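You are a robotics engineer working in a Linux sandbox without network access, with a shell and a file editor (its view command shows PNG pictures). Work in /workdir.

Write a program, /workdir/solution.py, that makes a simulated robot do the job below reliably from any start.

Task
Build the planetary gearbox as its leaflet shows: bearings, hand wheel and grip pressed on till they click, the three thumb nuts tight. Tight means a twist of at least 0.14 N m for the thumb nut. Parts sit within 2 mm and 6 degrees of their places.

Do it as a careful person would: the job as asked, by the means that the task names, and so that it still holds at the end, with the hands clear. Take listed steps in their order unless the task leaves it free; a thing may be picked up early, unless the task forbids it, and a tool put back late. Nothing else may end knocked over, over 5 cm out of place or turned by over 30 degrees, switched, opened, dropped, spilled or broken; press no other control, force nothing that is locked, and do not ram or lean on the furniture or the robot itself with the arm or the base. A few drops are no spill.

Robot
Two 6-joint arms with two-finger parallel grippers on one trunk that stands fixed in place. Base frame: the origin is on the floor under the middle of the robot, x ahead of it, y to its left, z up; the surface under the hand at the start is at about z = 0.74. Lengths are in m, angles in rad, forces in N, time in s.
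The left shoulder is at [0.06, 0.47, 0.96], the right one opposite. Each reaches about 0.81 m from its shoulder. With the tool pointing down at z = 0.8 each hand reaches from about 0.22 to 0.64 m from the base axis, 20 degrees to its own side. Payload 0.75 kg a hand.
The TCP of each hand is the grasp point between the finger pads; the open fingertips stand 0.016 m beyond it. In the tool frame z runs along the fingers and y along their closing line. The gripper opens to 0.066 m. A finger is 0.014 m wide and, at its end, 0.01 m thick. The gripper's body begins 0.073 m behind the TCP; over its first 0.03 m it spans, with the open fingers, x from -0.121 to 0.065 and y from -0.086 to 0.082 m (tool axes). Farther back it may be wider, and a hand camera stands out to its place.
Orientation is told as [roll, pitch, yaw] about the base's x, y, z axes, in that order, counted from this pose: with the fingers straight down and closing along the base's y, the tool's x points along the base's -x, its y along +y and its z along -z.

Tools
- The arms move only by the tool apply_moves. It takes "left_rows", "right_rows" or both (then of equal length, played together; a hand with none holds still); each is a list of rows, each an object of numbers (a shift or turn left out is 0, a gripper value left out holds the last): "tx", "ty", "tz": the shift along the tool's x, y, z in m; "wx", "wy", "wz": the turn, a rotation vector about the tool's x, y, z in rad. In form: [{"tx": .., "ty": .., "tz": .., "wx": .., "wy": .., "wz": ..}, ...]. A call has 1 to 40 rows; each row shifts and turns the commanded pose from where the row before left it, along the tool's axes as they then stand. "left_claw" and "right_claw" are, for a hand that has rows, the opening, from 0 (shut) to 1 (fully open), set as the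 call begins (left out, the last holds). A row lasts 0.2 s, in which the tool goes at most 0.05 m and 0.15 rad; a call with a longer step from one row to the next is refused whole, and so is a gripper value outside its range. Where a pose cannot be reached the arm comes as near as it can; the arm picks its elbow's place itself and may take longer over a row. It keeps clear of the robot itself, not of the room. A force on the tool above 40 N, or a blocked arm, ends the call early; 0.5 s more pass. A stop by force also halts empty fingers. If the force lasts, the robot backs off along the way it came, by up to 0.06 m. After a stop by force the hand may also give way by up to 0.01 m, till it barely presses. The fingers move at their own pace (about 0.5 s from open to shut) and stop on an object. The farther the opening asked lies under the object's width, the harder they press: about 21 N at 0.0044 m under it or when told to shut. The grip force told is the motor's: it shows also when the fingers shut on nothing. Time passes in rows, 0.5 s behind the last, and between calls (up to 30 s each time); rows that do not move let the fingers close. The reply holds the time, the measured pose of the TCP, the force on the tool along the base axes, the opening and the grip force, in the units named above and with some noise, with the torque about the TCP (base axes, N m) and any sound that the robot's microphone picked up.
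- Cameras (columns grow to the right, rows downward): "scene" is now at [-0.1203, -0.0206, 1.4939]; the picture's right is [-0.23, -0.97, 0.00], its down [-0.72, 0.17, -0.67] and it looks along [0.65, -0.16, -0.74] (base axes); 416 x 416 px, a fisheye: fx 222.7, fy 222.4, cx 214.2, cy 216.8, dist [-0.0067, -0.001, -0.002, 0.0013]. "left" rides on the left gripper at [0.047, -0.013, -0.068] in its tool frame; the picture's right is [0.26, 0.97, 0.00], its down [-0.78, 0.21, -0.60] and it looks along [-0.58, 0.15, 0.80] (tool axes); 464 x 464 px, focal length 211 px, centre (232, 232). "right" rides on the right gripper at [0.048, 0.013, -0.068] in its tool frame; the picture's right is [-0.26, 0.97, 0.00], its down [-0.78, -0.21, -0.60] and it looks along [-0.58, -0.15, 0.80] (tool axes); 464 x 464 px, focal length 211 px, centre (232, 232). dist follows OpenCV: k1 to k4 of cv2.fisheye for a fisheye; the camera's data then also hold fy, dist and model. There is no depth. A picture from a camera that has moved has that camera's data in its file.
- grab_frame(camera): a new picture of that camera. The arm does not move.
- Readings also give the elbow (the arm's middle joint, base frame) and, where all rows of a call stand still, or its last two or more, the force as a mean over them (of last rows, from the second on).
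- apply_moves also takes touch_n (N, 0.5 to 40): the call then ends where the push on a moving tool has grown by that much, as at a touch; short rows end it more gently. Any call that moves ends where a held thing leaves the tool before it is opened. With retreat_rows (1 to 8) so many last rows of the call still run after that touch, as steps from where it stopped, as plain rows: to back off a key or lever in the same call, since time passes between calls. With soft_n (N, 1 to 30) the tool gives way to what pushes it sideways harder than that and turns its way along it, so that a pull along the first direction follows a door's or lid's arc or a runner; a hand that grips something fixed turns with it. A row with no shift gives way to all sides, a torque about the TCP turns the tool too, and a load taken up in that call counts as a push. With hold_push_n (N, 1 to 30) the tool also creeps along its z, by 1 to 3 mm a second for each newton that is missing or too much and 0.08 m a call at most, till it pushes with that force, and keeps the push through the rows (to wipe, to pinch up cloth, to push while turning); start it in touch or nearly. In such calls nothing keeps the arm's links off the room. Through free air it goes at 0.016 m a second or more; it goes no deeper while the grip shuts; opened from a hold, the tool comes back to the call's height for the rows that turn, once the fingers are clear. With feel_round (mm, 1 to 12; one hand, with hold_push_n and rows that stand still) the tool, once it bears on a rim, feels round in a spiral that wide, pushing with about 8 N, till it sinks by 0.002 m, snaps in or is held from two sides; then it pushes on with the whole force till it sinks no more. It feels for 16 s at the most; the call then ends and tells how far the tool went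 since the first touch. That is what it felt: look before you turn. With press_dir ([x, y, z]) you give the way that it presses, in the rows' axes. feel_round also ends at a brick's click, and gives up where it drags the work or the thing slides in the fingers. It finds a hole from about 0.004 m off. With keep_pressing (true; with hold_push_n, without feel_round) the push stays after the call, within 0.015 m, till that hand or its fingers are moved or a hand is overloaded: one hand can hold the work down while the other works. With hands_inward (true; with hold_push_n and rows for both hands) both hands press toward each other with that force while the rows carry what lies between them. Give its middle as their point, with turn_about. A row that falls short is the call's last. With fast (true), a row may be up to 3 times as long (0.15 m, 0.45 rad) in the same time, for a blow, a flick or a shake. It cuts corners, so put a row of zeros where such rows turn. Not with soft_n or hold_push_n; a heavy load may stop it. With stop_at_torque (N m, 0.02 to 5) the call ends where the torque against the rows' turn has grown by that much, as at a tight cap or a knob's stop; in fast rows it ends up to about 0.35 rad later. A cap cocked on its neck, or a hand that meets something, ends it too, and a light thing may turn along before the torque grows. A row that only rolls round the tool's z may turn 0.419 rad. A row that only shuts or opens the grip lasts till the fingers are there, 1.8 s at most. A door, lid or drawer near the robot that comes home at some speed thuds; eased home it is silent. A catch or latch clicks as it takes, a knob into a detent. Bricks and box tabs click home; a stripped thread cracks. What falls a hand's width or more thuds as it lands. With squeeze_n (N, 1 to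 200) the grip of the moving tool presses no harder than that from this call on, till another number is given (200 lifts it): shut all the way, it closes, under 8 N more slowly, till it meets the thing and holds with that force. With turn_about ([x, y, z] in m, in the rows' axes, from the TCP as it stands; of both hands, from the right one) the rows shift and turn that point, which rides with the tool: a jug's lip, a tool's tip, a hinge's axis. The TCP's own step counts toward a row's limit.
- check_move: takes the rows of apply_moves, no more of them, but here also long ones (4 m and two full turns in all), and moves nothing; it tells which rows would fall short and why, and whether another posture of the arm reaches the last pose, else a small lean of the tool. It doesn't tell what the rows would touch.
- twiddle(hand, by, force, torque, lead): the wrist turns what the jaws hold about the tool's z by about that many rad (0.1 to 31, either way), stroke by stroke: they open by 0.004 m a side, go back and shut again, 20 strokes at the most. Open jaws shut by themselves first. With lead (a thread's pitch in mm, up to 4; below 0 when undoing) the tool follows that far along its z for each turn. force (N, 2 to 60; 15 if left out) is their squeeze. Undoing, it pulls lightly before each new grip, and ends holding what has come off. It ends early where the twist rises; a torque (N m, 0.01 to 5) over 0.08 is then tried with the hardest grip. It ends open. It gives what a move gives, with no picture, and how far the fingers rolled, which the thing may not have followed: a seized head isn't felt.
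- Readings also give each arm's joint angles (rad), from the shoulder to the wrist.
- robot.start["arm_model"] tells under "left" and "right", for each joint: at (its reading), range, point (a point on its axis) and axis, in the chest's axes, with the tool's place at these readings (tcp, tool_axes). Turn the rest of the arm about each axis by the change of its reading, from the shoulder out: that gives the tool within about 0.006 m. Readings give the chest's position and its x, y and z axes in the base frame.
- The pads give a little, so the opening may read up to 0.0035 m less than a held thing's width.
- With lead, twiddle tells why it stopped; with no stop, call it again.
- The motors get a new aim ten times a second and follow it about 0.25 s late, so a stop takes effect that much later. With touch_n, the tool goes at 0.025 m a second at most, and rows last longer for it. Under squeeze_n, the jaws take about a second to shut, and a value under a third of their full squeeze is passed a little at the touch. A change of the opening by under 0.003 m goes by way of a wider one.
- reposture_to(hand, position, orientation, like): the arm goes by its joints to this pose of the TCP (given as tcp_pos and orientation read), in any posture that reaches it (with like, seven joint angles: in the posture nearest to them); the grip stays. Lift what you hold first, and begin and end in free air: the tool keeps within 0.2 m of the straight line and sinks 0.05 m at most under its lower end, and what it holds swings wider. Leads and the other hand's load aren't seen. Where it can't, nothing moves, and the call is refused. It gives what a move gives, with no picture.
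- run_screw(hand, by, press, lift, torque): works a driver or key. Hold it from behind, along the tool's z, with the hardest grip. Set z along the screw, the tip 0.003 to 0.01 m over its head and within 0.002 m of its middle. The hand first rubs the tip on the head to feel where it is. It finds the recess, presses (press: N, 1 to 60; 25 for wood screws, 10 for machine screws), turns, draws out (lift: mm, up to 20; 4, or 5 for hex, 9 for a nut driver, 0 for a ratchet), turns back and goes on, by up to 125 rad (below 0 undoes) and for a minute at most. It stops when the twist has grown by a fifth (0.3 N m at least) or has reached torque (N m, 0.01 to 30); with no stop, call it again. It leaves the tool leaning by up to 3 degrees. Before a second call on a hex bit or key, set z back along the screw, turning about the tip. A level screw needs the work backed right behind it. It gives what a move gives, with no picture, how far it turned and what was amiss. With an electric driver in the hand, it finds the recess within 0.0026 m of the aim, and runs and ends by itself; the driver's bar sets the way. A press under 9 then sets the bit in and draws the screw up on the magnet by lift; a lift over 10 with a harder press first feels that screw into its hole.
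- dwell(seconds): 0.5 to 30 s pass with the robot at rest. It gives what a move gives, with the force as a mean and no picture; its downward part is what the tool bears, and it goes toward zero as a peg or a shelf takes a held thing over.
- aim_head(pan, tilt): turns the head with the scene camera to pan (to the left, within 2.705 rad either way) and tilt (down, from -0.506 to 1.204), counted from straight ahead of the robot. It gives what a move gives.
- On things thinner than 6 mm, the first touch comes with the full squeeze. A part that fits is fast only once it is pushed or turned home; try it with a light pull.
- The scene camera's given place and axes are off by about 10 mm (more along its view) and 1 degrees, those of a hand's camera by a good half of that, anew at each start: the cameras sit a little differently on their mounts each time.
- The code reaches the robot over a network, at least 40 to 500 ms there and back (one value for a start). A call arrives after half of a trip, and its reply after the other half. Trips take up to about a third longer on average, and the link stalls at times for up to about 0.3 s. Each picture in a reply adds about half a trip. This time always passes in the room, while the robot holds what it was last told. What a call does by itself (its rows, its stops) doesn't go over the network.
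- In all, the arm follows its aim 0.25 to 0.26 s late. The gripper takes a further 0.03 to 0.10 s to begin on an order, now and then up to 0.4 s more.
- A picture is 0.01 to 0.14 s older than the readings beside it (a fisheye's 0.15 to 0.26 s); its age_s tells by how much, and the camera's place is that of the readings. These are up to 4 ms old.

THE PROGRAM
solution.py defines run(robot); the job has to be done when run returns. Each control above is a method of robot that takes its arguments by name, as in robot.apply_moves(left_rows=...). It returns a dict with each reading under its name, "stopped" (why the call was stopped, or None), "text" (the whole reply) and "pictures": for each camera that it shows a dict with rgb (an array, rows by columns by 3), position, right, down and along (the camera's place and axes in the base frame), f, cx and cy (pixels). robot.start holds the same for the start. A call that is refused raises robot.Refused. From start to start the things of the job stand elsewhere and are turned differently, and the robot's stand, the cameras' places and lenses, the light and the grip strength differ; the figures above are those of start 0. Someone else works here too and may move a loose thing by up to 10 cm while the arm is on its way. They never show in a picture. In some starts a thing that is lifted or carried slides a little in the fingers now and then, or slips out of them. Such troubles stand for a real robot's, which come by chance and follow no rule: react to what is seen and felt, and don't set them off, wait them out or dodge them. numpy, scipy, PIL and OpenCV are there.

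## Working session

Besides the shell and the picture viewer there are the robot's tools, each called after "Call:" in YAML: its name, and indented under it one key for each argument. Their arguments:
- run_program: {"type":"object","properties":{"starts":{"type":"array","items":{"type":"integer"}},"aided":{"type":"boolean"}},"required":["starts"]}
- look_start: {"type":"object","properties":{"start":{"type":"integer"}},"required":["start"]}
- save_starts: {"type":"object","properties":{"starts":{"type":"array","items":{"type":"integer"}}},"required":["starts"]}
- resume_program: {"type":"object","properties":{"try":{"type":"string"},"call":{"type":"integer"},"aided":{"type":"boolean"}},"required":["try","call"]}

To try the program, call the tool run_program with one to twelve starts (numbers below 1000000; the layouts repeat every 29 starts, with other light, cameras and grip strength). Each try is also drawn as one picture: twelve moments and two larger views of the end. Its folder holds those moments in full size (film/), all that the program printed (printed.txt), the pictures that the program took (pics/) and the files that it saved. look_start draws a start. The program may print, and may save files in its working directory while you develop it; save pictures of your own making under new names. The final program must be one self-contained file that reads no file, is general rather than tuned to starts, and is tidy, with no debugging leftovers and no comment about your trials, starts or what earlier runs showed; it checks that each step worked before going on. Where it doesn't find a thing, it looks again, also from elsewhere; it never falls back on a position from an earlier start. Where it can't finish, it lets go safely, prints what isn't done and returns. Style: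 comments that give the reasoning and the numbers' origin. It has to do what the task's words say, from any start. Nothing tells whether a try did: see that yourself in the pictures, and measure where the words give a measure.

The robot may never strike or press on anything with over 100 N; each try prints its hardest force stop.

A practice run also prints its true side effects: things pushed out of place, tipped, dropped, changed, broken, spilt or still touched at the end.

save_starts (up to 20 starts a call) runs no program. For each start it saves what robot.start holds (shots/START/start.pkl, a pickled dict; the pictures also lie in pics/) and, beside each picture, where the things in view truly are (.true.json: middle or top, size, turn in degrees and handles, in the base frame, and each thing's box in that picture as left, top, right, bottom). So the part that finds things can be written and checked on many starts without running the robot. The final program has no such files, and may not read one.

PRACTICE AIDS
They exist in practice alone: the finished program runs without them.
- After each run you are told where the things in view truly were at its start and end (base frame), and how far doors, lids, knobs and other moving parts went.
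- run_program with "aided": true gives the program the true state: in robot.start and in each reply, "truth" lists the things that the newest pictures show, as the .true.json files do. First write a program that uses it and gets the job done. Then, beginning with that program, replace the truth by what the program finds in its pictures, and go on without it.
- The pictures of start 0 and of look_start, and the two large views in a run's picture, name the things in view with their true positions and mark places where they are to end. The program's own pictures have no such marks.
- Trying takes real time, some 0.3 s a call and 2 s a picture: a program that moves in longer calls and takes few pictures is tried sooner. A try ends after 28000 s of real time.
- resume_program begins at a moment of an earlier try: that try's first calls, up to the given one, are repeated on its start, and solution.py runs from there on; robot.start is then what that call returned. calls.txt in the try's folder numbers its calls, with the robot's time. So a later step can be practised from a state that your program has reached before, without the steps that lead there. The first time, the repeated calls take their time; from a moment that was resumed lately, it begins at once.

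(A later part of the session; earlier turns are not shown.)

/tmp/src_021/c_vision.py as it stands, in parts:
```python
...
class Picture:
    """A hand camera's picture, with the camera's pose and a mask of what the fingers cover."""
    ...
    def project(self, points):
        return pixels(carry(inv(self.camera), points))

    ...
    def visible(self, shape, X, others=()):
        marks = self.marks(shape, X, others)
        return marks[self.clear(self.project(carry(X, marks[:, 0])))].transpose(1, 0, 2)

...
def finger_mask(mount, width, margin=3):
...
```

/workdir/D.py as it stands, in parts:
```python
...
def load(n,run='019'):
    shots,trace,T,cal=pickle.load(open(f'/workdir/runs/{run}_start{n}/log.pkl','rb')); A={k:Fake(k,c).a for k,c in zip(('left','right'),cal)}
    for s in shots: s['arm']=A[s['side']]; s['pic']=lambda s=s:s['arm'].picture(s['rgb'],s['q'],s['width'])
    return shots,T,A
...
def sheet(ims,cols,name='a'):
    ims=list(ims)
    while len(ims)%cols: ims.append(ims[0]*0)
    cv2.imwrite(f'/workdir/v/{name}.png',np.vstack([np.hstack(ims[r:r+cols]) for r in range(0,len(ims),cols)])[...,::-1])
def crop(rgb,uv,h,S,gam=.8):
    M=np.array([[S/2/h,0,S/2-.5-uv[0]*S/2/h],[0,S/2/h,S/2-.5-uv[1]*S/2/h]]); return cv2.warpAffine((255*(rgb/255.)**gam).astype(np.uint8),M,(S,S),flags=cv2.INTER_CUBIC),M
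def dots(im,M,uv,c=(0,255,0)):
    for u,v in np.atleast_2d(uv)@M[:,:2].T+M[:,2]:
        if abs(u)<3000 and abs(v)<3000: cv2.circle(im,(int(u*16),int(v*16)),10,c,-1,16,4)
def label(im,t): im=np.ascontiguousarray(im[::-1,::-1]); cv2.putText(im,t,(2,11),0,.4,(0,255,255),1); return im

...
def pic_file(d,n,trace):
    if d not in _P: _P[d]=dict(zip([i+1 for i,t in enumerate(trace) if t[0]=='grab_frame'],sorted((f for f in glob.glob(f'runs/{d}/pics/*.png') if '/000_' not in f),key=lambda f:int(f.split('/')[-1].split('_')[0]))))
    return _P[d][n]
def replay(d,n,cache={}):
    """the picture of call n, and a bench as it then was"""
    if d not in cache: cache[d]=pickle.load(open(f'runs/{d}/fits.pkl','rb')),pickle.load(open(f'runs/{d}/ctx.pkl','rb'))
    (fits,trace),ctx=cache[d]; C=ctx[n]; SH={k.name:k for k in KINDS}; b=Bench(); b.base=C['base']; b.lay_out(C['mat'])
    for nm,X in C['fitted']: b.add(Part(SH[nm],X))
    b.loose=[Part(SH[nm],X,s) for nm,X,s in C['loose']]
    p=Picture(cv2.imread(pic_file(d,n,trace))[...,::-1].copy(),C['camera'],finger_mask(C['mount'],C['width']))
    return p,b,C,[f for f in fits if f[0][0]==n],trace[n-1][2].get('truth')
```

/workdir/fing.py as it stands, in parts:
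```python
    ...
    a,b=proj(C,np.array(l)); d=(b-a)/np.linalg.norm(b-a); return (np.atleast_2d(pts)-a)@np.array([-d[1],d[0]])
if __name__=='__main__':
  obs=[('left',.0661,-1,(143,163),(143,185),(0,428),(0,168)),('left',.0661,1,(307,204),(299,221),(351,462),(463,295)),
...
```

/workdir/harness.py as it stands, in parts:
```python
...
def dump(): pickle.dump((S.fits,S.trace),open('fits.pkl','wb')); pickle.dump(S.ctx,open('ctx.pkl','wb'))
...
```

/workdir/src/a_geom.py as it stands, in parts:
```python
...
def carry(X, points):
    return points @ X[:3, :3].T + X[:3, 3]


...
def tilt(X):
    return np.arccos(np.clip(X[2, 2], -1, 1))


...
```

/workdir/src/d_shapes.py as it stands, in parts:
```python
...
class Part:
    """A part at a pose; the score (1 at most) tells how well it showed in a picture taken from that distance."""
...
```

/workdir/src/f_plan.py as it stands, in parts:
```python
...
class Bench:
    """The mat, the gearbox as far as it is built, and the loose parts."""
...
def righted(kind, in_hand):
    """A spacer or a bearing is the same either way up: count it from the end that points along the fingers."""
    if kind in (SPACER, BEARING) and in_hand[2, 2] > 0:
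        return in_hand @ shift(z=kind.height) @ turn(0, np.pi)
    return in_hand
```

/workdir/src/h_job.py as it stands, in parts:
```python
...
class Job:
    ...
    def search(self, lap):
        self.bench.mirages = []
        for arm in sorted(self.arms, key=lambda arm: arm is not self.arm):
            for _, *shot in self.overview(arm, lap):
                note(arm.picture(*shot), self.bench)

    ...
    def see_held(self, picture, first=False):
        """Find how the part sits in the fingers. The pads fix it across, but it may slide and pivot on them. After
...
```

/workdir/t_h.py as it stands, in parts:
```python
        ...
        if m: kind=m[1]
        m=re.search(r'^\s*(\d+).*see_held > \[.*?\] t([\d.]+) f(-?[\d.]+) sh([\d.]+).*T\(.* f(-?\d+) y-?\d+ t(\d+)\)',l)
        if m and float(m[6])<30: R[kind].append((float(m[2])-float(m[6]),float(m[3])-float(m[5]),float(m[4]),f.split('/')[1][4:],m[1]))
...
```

View /workdir/v/a.png

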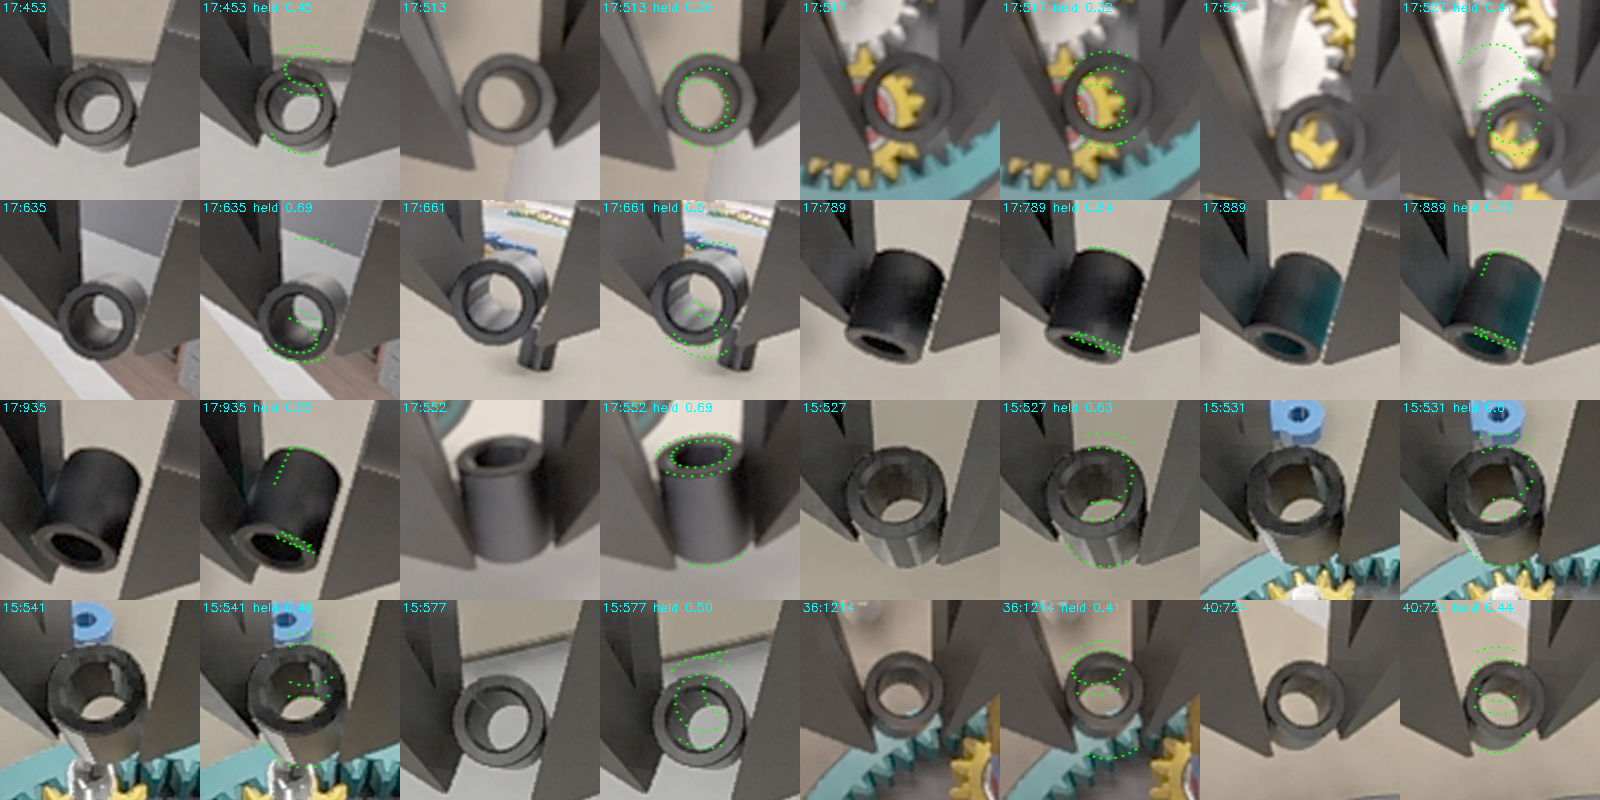

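```bash
cd /workdir; cp -r src /tmp/src_022; cat > t_sp.py <<'E'
"""held-part test set from logged runs: t_sp.py kind  -> tilt error and in-hand scatter"""
from D import *
import re,sys,dev
SH={k.name:k for k in KINDS}
def dataset(name):
    f=f'/tmp/held_{name.replace(" ","")}.pkl'
    if os.path.exists(f): return pickle.load(open(f,'rb'))
    G=[]
    for path in sorted(glob.glob('runs/02[12]_start*/out.txt')):
        d=path.split('/')[1]; ctx=pickle.load(open(f'runs/{d}/ctx.pkl','rb')); fits,trace=pickle.load(open(f'runs/{d}/fits.pkl','rb')); touched=False
        for l in open(path):
            if 'passes > False' in l: touched=True
            m=re.search(r'^\s*(\d+).*see_held > \[.*?\] t([\d.]+) f(-?[\d.]+) sh([\d.]+) (w?)(.*)',l)
            if not m or int(m[1]) not in ctx: continue
            n=int(m[1]); C=ctx[n]
            if not C['held'] or C['held'][0]!=name: continue
            t=re.search(r' f(-?\d+) y-?\d+ t(\d+)\)',m[6])
            if m[5]: G.append([]); touched=False
            if not G: continue
            G[-1].append(dict(d=d,n=n,file=pic_file(d,n,trace),C={k:C[k] for k in('camera','mount','tool','width','held','base','fitted')},t=t and min(int(t[2]),180-int(t[2])),f=t and int(t[1]),touched=touched))
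    pickle.dump(G,open(f,'wb')); return G
class Stub: pass
def evaluate(name,part=(0,1),show=None):
    rows=[]; kind=SH[name]
    for g in dataset(name)[part[0]::part[1]]:
        j=Job.__new__(Job); j.arm=Stub(); j.held=Part(kind,g[0]['C']['held'][1]); j.bench=Bench(); feet=[]
        if g[0]['f'] is not None and g[0]['f']<15: continue
        for i,s in enumerate(g):
            C=s['C']; j.arm.tool,j.arm.width=C['tool'],C['width']; j.bench.base=C['base']; j.held.touched=s['touched']
            p=Picture(cv2.imread(s['file'])[...,::-1].copy(),C['camera'],finger_mask(C['mount'],C['width']))
            try: fit=j.see_held(p,i==0)
            except Mishap as e: rows.append((s['d'],s['n'],99,99,0,None,i)); break
            if i==0: j.held.pose=righted(kind,j.held.pose)
            t=np.degrees(tilt(C['tool']@j.held.pose)); t=min(t,180-t); feet.append(j.held.pose[:3,3])
            rows.append((s['d'],s['n'],abs(t-s['t']) if s['t'] is not None else np.nan,np.linalg.norm(feet[-1]-feet[-2])*1e3 if i and not s['touched'] else np.nan,fit.share,C['tool']@j.held.pose,i))
    return rows
def report(rows):
    e=np.array([r[2] for r in rows],float); s=np.array([r[3] for r in rows],float)
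    print('n',len(rows),'tilt p50/90/98',np.nanpercentile(e,[50,90,98]).round(1),'>7:',(e>7).sum(),'step p50/90/98',np.nanpercentile(s,[50,90,98]).round(1),'>2:',(s>2).sum(),'share p10/50',np.percentile([r[4] for r in rows],[10,50]).round(2))
    print([r[0][1:3]+'_'+r[0][9:]+':%d'%r[1] for r in rows if r[2]>7 or r[3]>2.5][:30])
def draw(rows,name,keys):
    ims=[]
    for r in rows:
        if r[5] is None or not keys(r): continue
        p,b,C,F,T=replay(r[0],r[1]); uv=p.project(carry(r[5],p.visible(SH[name].shape,r[5])[0])); im,M=crop(p.rgb,p.project(carry(C['tool'],PAD)),45,200,.55); dots(im,M,uv); ims.append(label(im,'%s:%d %.2f e%.0f'%(r[0][1:3]+'_'+r[0][9:],r[1],r[4],r[2])))
    sheet(ims[:32],8)
if __name__=='__main__':
    from multiprocessing import Pool
    name=sys.argv[1]; dataset(name)
    with Pool(2) as P: rows=sum(P.starmap(evaluate,[(name,(0,2)),(name,(1,2))]),[])
    report(rows); pickle.dump(rows,open('/tmp/rows.pkl','wb')); draw(rows,name,lambda r:r[2]>6 or r[3]>2)
E
time python3 t_sp.py spacer
```

```text
n 294 tilt p50/90/98 [ 1.6 13.1 41. ] >7: 55 step p50/90/98 [0.3 3.3 8.7] >2: 36 share p10/50 [0.51 0.72]
['22_15:527', '22_15:531', '22_15:536', '22_15:541', '22_15:546', '22_15:548', '22_17:522', '22_17:527', '22_17:533', '22_17:635', '22_17:639', '22_17:789', '22_17:793', '22_17:889', '22_17:893', '22_17:935', '22_17:939', '22_17:1021', '22_3:533', '22_31:629', '22_36:1248', '22_36:1264', '22_40:668', '22_40:754', '22_42:496', '22_42:500', '22_42:1065', '22_45:423', '22_45:428', '22_47:610']
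real	0m34.274s
user	0m45.662s
sys	0m3.394s
```

```bash
cd /workdir; wc -l src/*; cat src/a_geom* src/b_arm*
```

```text
   139 src/a_geom.py
   261 src/b_arm.py
   260 src/c_vision.py
   198 src/d_shapes.py
   122 src/e_calib.py
   270 src/f_plan.py
   160 src/g_find.py
   579 src/h_job.py
  1989 total
import cv2
import numpy as np
from scipy.optimize import least_squares
from scipy.spatial.transform import Rotation

MM = 0.001
UP = np.array([0.0, 0.0, 1.0])


# ---------------------------------------------------------------- poses (4 x 4 matrices)

def shift(x=0.0, y=0.0, z=0.0):
    X = np.eye(4)
    X[:3, 3] = x, y, z
    return X


def turn(axis, angle):
    """A turn about the x, y or z axis (0, 1, 2)."""
    X = np.eye(4)
    i, j = (axis + 1) % 3, (axis + 2) % 3
    X[i, i] = X[j, j] = np.cos(angle)
    X[j, i] = np.sin(angle)
    X[i, j] = -X[j, i]
    return X


def inv(X):
    Y = np.eye(4)
    Y[:3, :3] = X[:3, :3].T
    Y[:3, 3] = -X[:3, :3].T @ X[:3, 3]
    return Y


def carry(X, points):
    return points @ X[:3, :3].T + X[:3, 3]


def nudge(X, step):
    """X turned about its own origin by the rotation vector step[:3] and shifted by step[3:]."""
    Y = X.copy()
    Y[:3, :3] = cv2.Rodrigues(np.array(step[:3], float))[0] @ X[:3, :3]
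    Y[:3, 3] += step[3:]
    return Y


def gap(A, B):
    """The step with which nudge takes B to A."""
    R = A[:3, :3] @ B[:3, :3].T
    axis = (R - R.T)[[2, 0, 1], [1, 2, 0]] / 2
    angle = np.arctan2(np.linalg.norm(axis), (np.trace(R) - 1) / 2)
    return np.concatenate([axis / np.sinc(min(angle, 3.14) / np.pi), A[:3, 3] - B[:3, 3]])


def raised(X, height):
    return shift(z=height) @ X


def slid(X, eye, point, normal, height, share):
    """X moved along the eye's ray to a point, by a share of the way that brings the point into a plane."""
    ray = point - eye
    return shift(*ray * share * (height - point @ normal) / (ray @ normal)) @ X


def wrap(angle, period=2 * np.pi):
    return (angle + period / 2) % period - period / 2


def heading(vector):
    return np.arctan2(vector[1], vector[0])


def polar(radius, angle):
    return np.stack([radius * np.cos(angle), radius * np.sin(angle)], -1)


def tilt(X):
    return np.arccos(np.clip(X[2, 2], -1, 1))


def weights(*sigmas):
    """The information matrix of independent errors of these sizes."""
    return np.diag(1 / np.square(sigmas))


def weights_in(frame, X, *sigmas):
    """The same for a nudge of X, where the errors are turns about and shifts along the axes of frame."""
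    A = np.eye(6)
    A[3:, :3] = np.cross(np.eye(3), (frame - X)[:3, 3]).T
    A = np.kron(np.eye(2), frame[:3, :3].T) @ A
    return A.T @ weights(*sigmas) @ A


DOWN = turn(1, np.pi)  # the tool at roll = pitch = yaw = 0


# ---------------------------------------------------------------- kinematics
# Link lengths and joint ranges as robot.start["arm_model"] gives them, without its idle third joint. The ranges are
# cut by 0.08 rad; the shoulder's bow, which limits the reach on the table, only by the 0.03 that its command leads.

UPPER_ARM, FOREARM, WRIST_TO_TCP = np.array([0.06, 0.0, 0.3]), 0.3, 0.1997
JOINT_LOW = np.array([-2.97, -1.73, 0.12, -2.97, -1.75, -2.97])
JOINT_HIGH = np.array([2.97, 1.19, 3.02, 2.97, 2.11, 2.97])


class Chain:
    """The geometry of one arm: waist, shoulder, elbow and a ball wrist."""

    def __init__(self, side):
        self.sense = {"left": -1, "right": 1}[side]
        self.shoulder = np.array([0.06, -0.47 * self.sense, 0.96])

    def frames(self, q):
        """The poses of the elbow, the wrist and the tool."""
        elbow = shift(*self.shoulder) @ turn(2, self.sense * q[0]) @ turn(1, q[1]) @ shift(*UPPER_ARM)
        wrist = elbow @ turn(1, q[2]) @ shift(z=FOREARM)
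        hand = turn(2, self.sense * q[3]) @ turn(1, q[4]) @ turn(2, self.sense * q[5])
        return elbow, wrist, wrist @ hand @ shift(z=WRIST_TO_TCP)

    def forward(self, q):
        return self.frames(q)[2]

    def inverse(self, X, least=0.0):
        """The elbow-up joint angles for a tool pose; one beyond reach gives the elbow its least bend."""
        wrist = X[:3, 3] - X[:3, 2] * WRIST_TO_TCP - self.shoulder
        upper, offset = np.linalg.norm(UPPER_ARM), np.arctan2(UPPER_ARM[0], UPPER_ARM[2])
        bend = np.arccos(np.clip((wrist @ wrist - upper ** 2 - FOREARM ** 2) / (2 * upper * FOREARM), -1, np.cos(least)))
        lean = (np.arctan2(np.hypot(*wrist[:2]), wrist[2])
                - np.arctan2(FOREARM * np.sin(bend), upper + FOREARM * np.cos(bend)))
        M = (turn(2, heading(wrist)) @ turn(1, lean + bend)).T @ X
        return np.array([self.sense * heading(wrist), lean - offset, bend + offset,
                         self.sense * heading(M[:2, 2]), np.arccos(np.clip(M[2, 2], -1, 1)),
                         self.sense * np.arctan2(M[2, 1], -M[2, 0])])

    def load(self, q):
        """The levers (m) with which the arm's own weight bears on the shoulder and on the elbow."""
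        elbow, wrist, tool = (np.hypot(*(X[:2, 3] - self.shoulder[:2])) for X in self.frames(q))
        hand = 0.6 * wrist + 0.4 * tool
        return 0.5 * (elbow + hand), hand - elbow


# ---------------------------------------------------------------- the arms

FULL_OPENING = 0.066
SIGHT = np.array([0.0, -0.41, 0.912])  # a camera's ray to the middle of what its fingers leave free
ROW_SHIFT, ROW_TURN, ROWS = 0.045, 0.135, 40  # a tenth under the robot's limits for a row; rows in a call


def reading(reply, side):
    X = np.eye(4)
    X[:3, :3] = Rotation.from_euler("xyz", reply[side + "_orientation"]).as_matrix()
    X[:3, 3] = reply[side + "_tcp_pos"]
    return X @ DOWN


def camera_pose(data):
    X = np.eye(4)
    X[:3, :3] = Rotation.from_matrix(np.c_[data["right"], data["down"], data["along"]]).as_matrix()
    X[:3, 3] = data["position"]
    return X


class Mishap(Exception):
    """Something did not go as planned; the step is begun again from a fresh look."""


class Link:
    """The robot, with its newest readings at hand."""

    def __init__(self, robot):
        self.robot, self.reply, self.clicks = robot, robot.start, 0

    def call(self, name, **arguments):
        reply = getattr(self.robot, name)(**arguments)
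        if "left_tcp_pos" in reply:
            self.reply = reply
        heard = [line for line in reply["text"].splitlines() if line.startswith("heard")]
        self.clicks += any("snap" in line or "click" in line for line in heard)
        return reply


class Arm(Chain):
    """One arm. Poses handed to it are true ones; its encoders read each joint off by a constant and a sag."""

    def __init__(self, link, side):
        super().__init__(side)
        self.link, self.side = link, side
        self.offsets, self.sag = np.zeros(6), np.zeros(2)
        self.mount = inv(reading(link.reply, side)) @ camera_pose(link.reply["pictures"][side])
        self.trend = np.zeros(6)  # the way that each joint last moved
        self.restart()

    @property
    def joints(self):
        return self.inverse(reading(self.link.reply, self.side))

    @property
    def tool(self):
        return self.actual(self.joints)

    @property
    def width(self):
        return self.link.reply[self.side + "_grip_width"]

    @property
    def push(self):
        """How hard the hand seems to press down; the joints' friction adds 4 to 6 N while it sinks."""
        return self.link.reply[self.side + "_ft_force"][2]

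    def error(self, q):
        return self.offsets + np.r_[0, self.sag * self.load(q), 0, 0, 0]

    def actual(self, q):
        return self.forward(q + self.error(q))

    def aim(self, X):
        q = self.inverse(X, 0.18)
        return q - self.error(q - self.offsets)

    def reaches(self, X, margin=0.25):
        """The margin is the elbow's least bend: a nearly stretched arm cannot correct its reach."""
        if np.linalg.norm(X[:3, 3] - X[:3, 2] * WRIST_TO_TCP - self.shoulder) > 0.606:
            return False
        q = self.inverse(X) - self.offsets
        return q[2] > 0.2 + margin and q[4] > 0.25 and (q > JOINT_LOW).all() and (q < JOINT_HIGH).all()

    def works(self, X):
        """Whether the hand can come down to X from above."""
        return self.reaches(X) and self.reaches(raised(X, 0.06), 0.2)

    def drag(self, q):
        """How far the command leads the joints while they move as they last did (measured in free moves)."""
        lever = self.load(q)[0] - 0.3
        friction = np.array([3.5, 17 + 35 * lever, 9, 4, 6, 5]) * self.trend
        return (friction + [0, -8 - 45 * lever, 0, 0, 0, 0]) * 0.001 + self.lag

    def rows(self, path, pace=1.0):
        """Rows that take the joints through these angles; one that turns back first crosses its friction."""
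        rows = []
        for q in path:
            before, self.trend = self.trend, np.clip(self.trend + (q - self.goal) / 0.002, -1, 1)
            if np.abs(self.trend - before)[:3].max() > 0.9:
                rows += self.steps(self.goal + self.drag(self.goal), 1.0)
            rows += self.steps(q + self.drag(q), pace)
            self.goal = q
        return rows

    def steps(self, q, pace):
        """Rows that take the command to these angles, straight in the joints."""
        start, n, excess = self.inverse(self.command), 0, 2
        while excess > 1:
            n = max(n + 1, int(n * excess))
            poses = [self.command] + [self.forward(start + (q - start) * (k + 1) / n) for k in range(n)]
            steps = np.array([gap(inv(A) @ B, np.eye(4)) for A, B in zip(poses, poses[1:])])
            excess = np.max(np.linalg.norm(steps.reshape(-1, 2, 3), axis=2) / [ROW_TURN, ROW_SHIFT]) / pace
        self.command = poses[-1]
        return [dict(zip(("wx", "wy", "wz", "tx", "ty", "tz"), map(float, step))) for step in steps]

    def restart(self):
        self.goal, self.command = self.joints, reading(self.link.reply, self.side)
        self.lag, self.short, self.landings = np.zeros(6), np.zeros(6), 0

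    def play(self, rows, opening=None, **options):
        if opening is not None:
            options[self.side + "_claw"] = float(np.clip(opening / FULL_OPENING, 0, 1))
        for first in range(0, len(rows), ROWS):
            reply = self.link.call("apply_moves", **{self.side + "_rows": rows[first:first + ROWS]}, **options)
            if reply["stopped"]:
                break
        if reply["stopped"]:
            self.restart()
        elif "hold_push_n" in options:  # the command has crept along the push and is left level with the tool
            way = reading(reply, self.side)[:3, :3] @ options["press_dir"]
            now = reading(reply, self.side)
            self.command = shift(*way * (way @ (now - self.command)[:3, 3])) @ self.command
            goal = self.forward(self.goal)
            self.goal = self.inverse(shift(*way * (way @ (now - goal)[:3, 3])) @ goal)
        return reply

    def follow(self, poses, pace=1.0, **options):
        return self.play(self.rows([self.aim(X) for X in poses], pace), **options)

    def glide(self, poses, **options):
        """Follow poses through free air; returns why the hand was stopped, or None. With the arm nearly stretched,
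        the joints' friction alone can read as 40 N, so a stop there is taken up again more slowly."""
        for pace in (1, 0.4, 0.2):
            stopped = self.follow(poses, pace, **options)["stopped"]
            if "force" not in (stopped or "") or self.joints[2] > 0.95:
                break
            poses = poses[np.argmin([np.linalg.norm(gap(X, self.tool) * ([0.2] * 3 + [1] * 3)) for X in poses]):]
        return stopped

    def move(self, poses, **options):
        stopped = self.glide(poses, **options)
        if stopped:
            raise Mishap(f"the {self.side} arm was stopped: {stopped}")

    def grip(self, opening, rows=1, **options):
        return self.play([{"tx": 0.0}] * rows, opening, **options)

    def sync(self):
        """Make the command known again; only in free air."""
        q = self.goal + self.drag(self.goal)
        self.command, self.landings = self.forward(q), 0
        self.link.call("reposture_to", hand=self.side, position=self.command[:3, 3].tolist(),
                       orientation=Rotation.from_matrix((self.command @ DOWN)[:3, :3]).as_euler("xyz").tolist(),
                       like=np.insert(q, 2, 0).tolist())

    def snap(self):
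        return self.link.call("grab_frame", camera=self.side)["pictures"][self.side]["rgb"]

    def picture(self, rgb, q, width):
        return Picture(rgb, self.actual(q) @ self.mount, finger_mask(self.mount, width))

    def look(self):
        return self.picture(self.snap(), self.joints, self.width)

    def view(self, point, distance, swing=0.0, pitch=0.0, roll=0.0):
        """The steepest tool pose, from that pitch on, whose camera has the point at that distance."""
        for pitch in np.arange(pitch, 1.1, 0.05):
            X = hand_pose(point, heading(point - self.shoulder) + swing, pitch) @ turn(2, roll)
            X = shift(*(point - carry(X @ self.mount, SIGHT * distance))) @ X
            if self.reaches(X, 0.35):
                break
        return X

    def rise(self, height):
        start, n = self.tool, int(np.ceil(height / 0.02))
        return self.glide([raised(start, height * (k + 1) / n) for k in range(n)])

    def travel(self, X, height, opening=None):
        """Rise to the travel height, cross over and come down to X."""
        start = self.actual(self.goal)
        up = [raised(start, rise) for rise in np.arange(0.03, height - start[2, 3] + 0.029, 0.03)]
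        a, b = self.aim(([start] + up)[-1]), self.aim(raised(X, max(0.0, height - X[2, 3])))
        n = int(np.abs(b - a).max() / 0.4) + 1
        across = [self.actual(a + (b - a) * (k + 1) / n) for k in range(n)]
        self.move(up + [raised(Y, max(0.0, height - Y[2, 3])) for Y in across])
        self.sync()
        down = [raised(X, rise) for rise in np.arange(0, height - X[2, 3], 0.04)[::-1]]
        if down or opening is not None:
            self.move(down or [X], opening=opening)

    def arrive(self, X, tolerance=0.65 * MM, tries=4, rise=0.024):
        """Come down to X until it is met sideways.

        Friction leaves each joint short of its aim, by much the same whenever it comes the same way. So the
        hand always comes from above, with the joints that a descent hardly moves coming from one side, and
        the mean of what was missing is added to the next try's aim."""
        goal = self.aim(X)
        above, aside = self.aim(raised(X, rise)) - goal, np.array([0.008, 0, -0.008, 0.015, 0, 0.015])
        for _ in range(tries):
            path = [goal + above * (1 - t) + aside * max(0, 1 - 1.5 * t) for t in np.arange(7) / 6]
            self.lag = self.lag + self.short / min(self.landings + 0.25, 3) * bool(self.landings)
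            self.move([self.actual(q) for q in path])
            self.short, self.landings = goal - self.joints, self.landings + 1
            miss = gap(X, self.tool)
            if np.hypot(*miss[3:5]) < tolerance and np.linalg.norm(miss[:3]) < 0.015 and -0.007 < miss[5] < 0.004:
                break

    def sink(self, height, stride=6 * MM):
        """Command one move straight down to that height. The arm is soft: it presses with about 1 N for each mm
        that it is held short."""
        way, start = self.tool[2, 3] - height, self.actual(self.goal)
        n = int(np.ceil(way / stride))
        if n > 0:
            self.follow([raised(start, -way * (k + 1) / n) for k in range(n)])
        return self.tool[2, 3] - height

    def lower(self, height):
        """Go on down to that height, making up once for what friction holds back."""
        if self.sink(height) > 1 * MM:
            self.sink(height)
        return self.tool[2, 3] - height

    def press(self, force, turns=(0.0,) * 5, about=None, **options):
        """Push straight down with that force, and meanwhile turn, row by row, about the vertical through a point."""
        start = self.tool
        way = (inv(self.forward(self.aim(start))) @ self.forward(self.aim(raised(start, -0.01))))[:3, 3] / 0.01
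        if about is not None:
            options["turn_about"] = carry(inv(start), about).tolist()
        rows = [dict(zip(("wx", "wy", "wz"), map(float, -start[2, :3] * angle))) for angle in turns]
        return self.play(rows, hold_push_n=force, press_dir=(way / np.linalg.norm(way)).tolist(), **options)

    def rest(self, X):
        """Aim at X with no lead against friction: a hand that is shaken creeps to where it is truly aimed."""
        self.goal, self.trend, self.lag = self.aim(X), np.zeros(6), np.zeros(6)
        self.play(self.steps(self.goal + self.drag(self.goal), 1.0))

    def roll(self, angle):
        """Turn the wrist alone, clockwise from above, to that angle. Returns the twist that then resists it."""
        by = angle - self.sense * self.goal[5]
        n = int(abs(by) / 0.4) + 1
        self.command, self.goal = self.command @ turn(2, by), self.goal + np.eye(6)[5] * self.sense * by
        return -np.dot(self.play([{"wz": float(by / n)}] * n)[self.side + "_ft_torque"], self.tool[:3, 2])


def hand_pose(point, yaw, pitch=0.0):
    """The tool at a point, closing level; it looks out along yaw and leans back from it by pitch."""
    return shift(*point) @ turn(2, yaw) @ turn(1, -pitch) @ DOWN
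```

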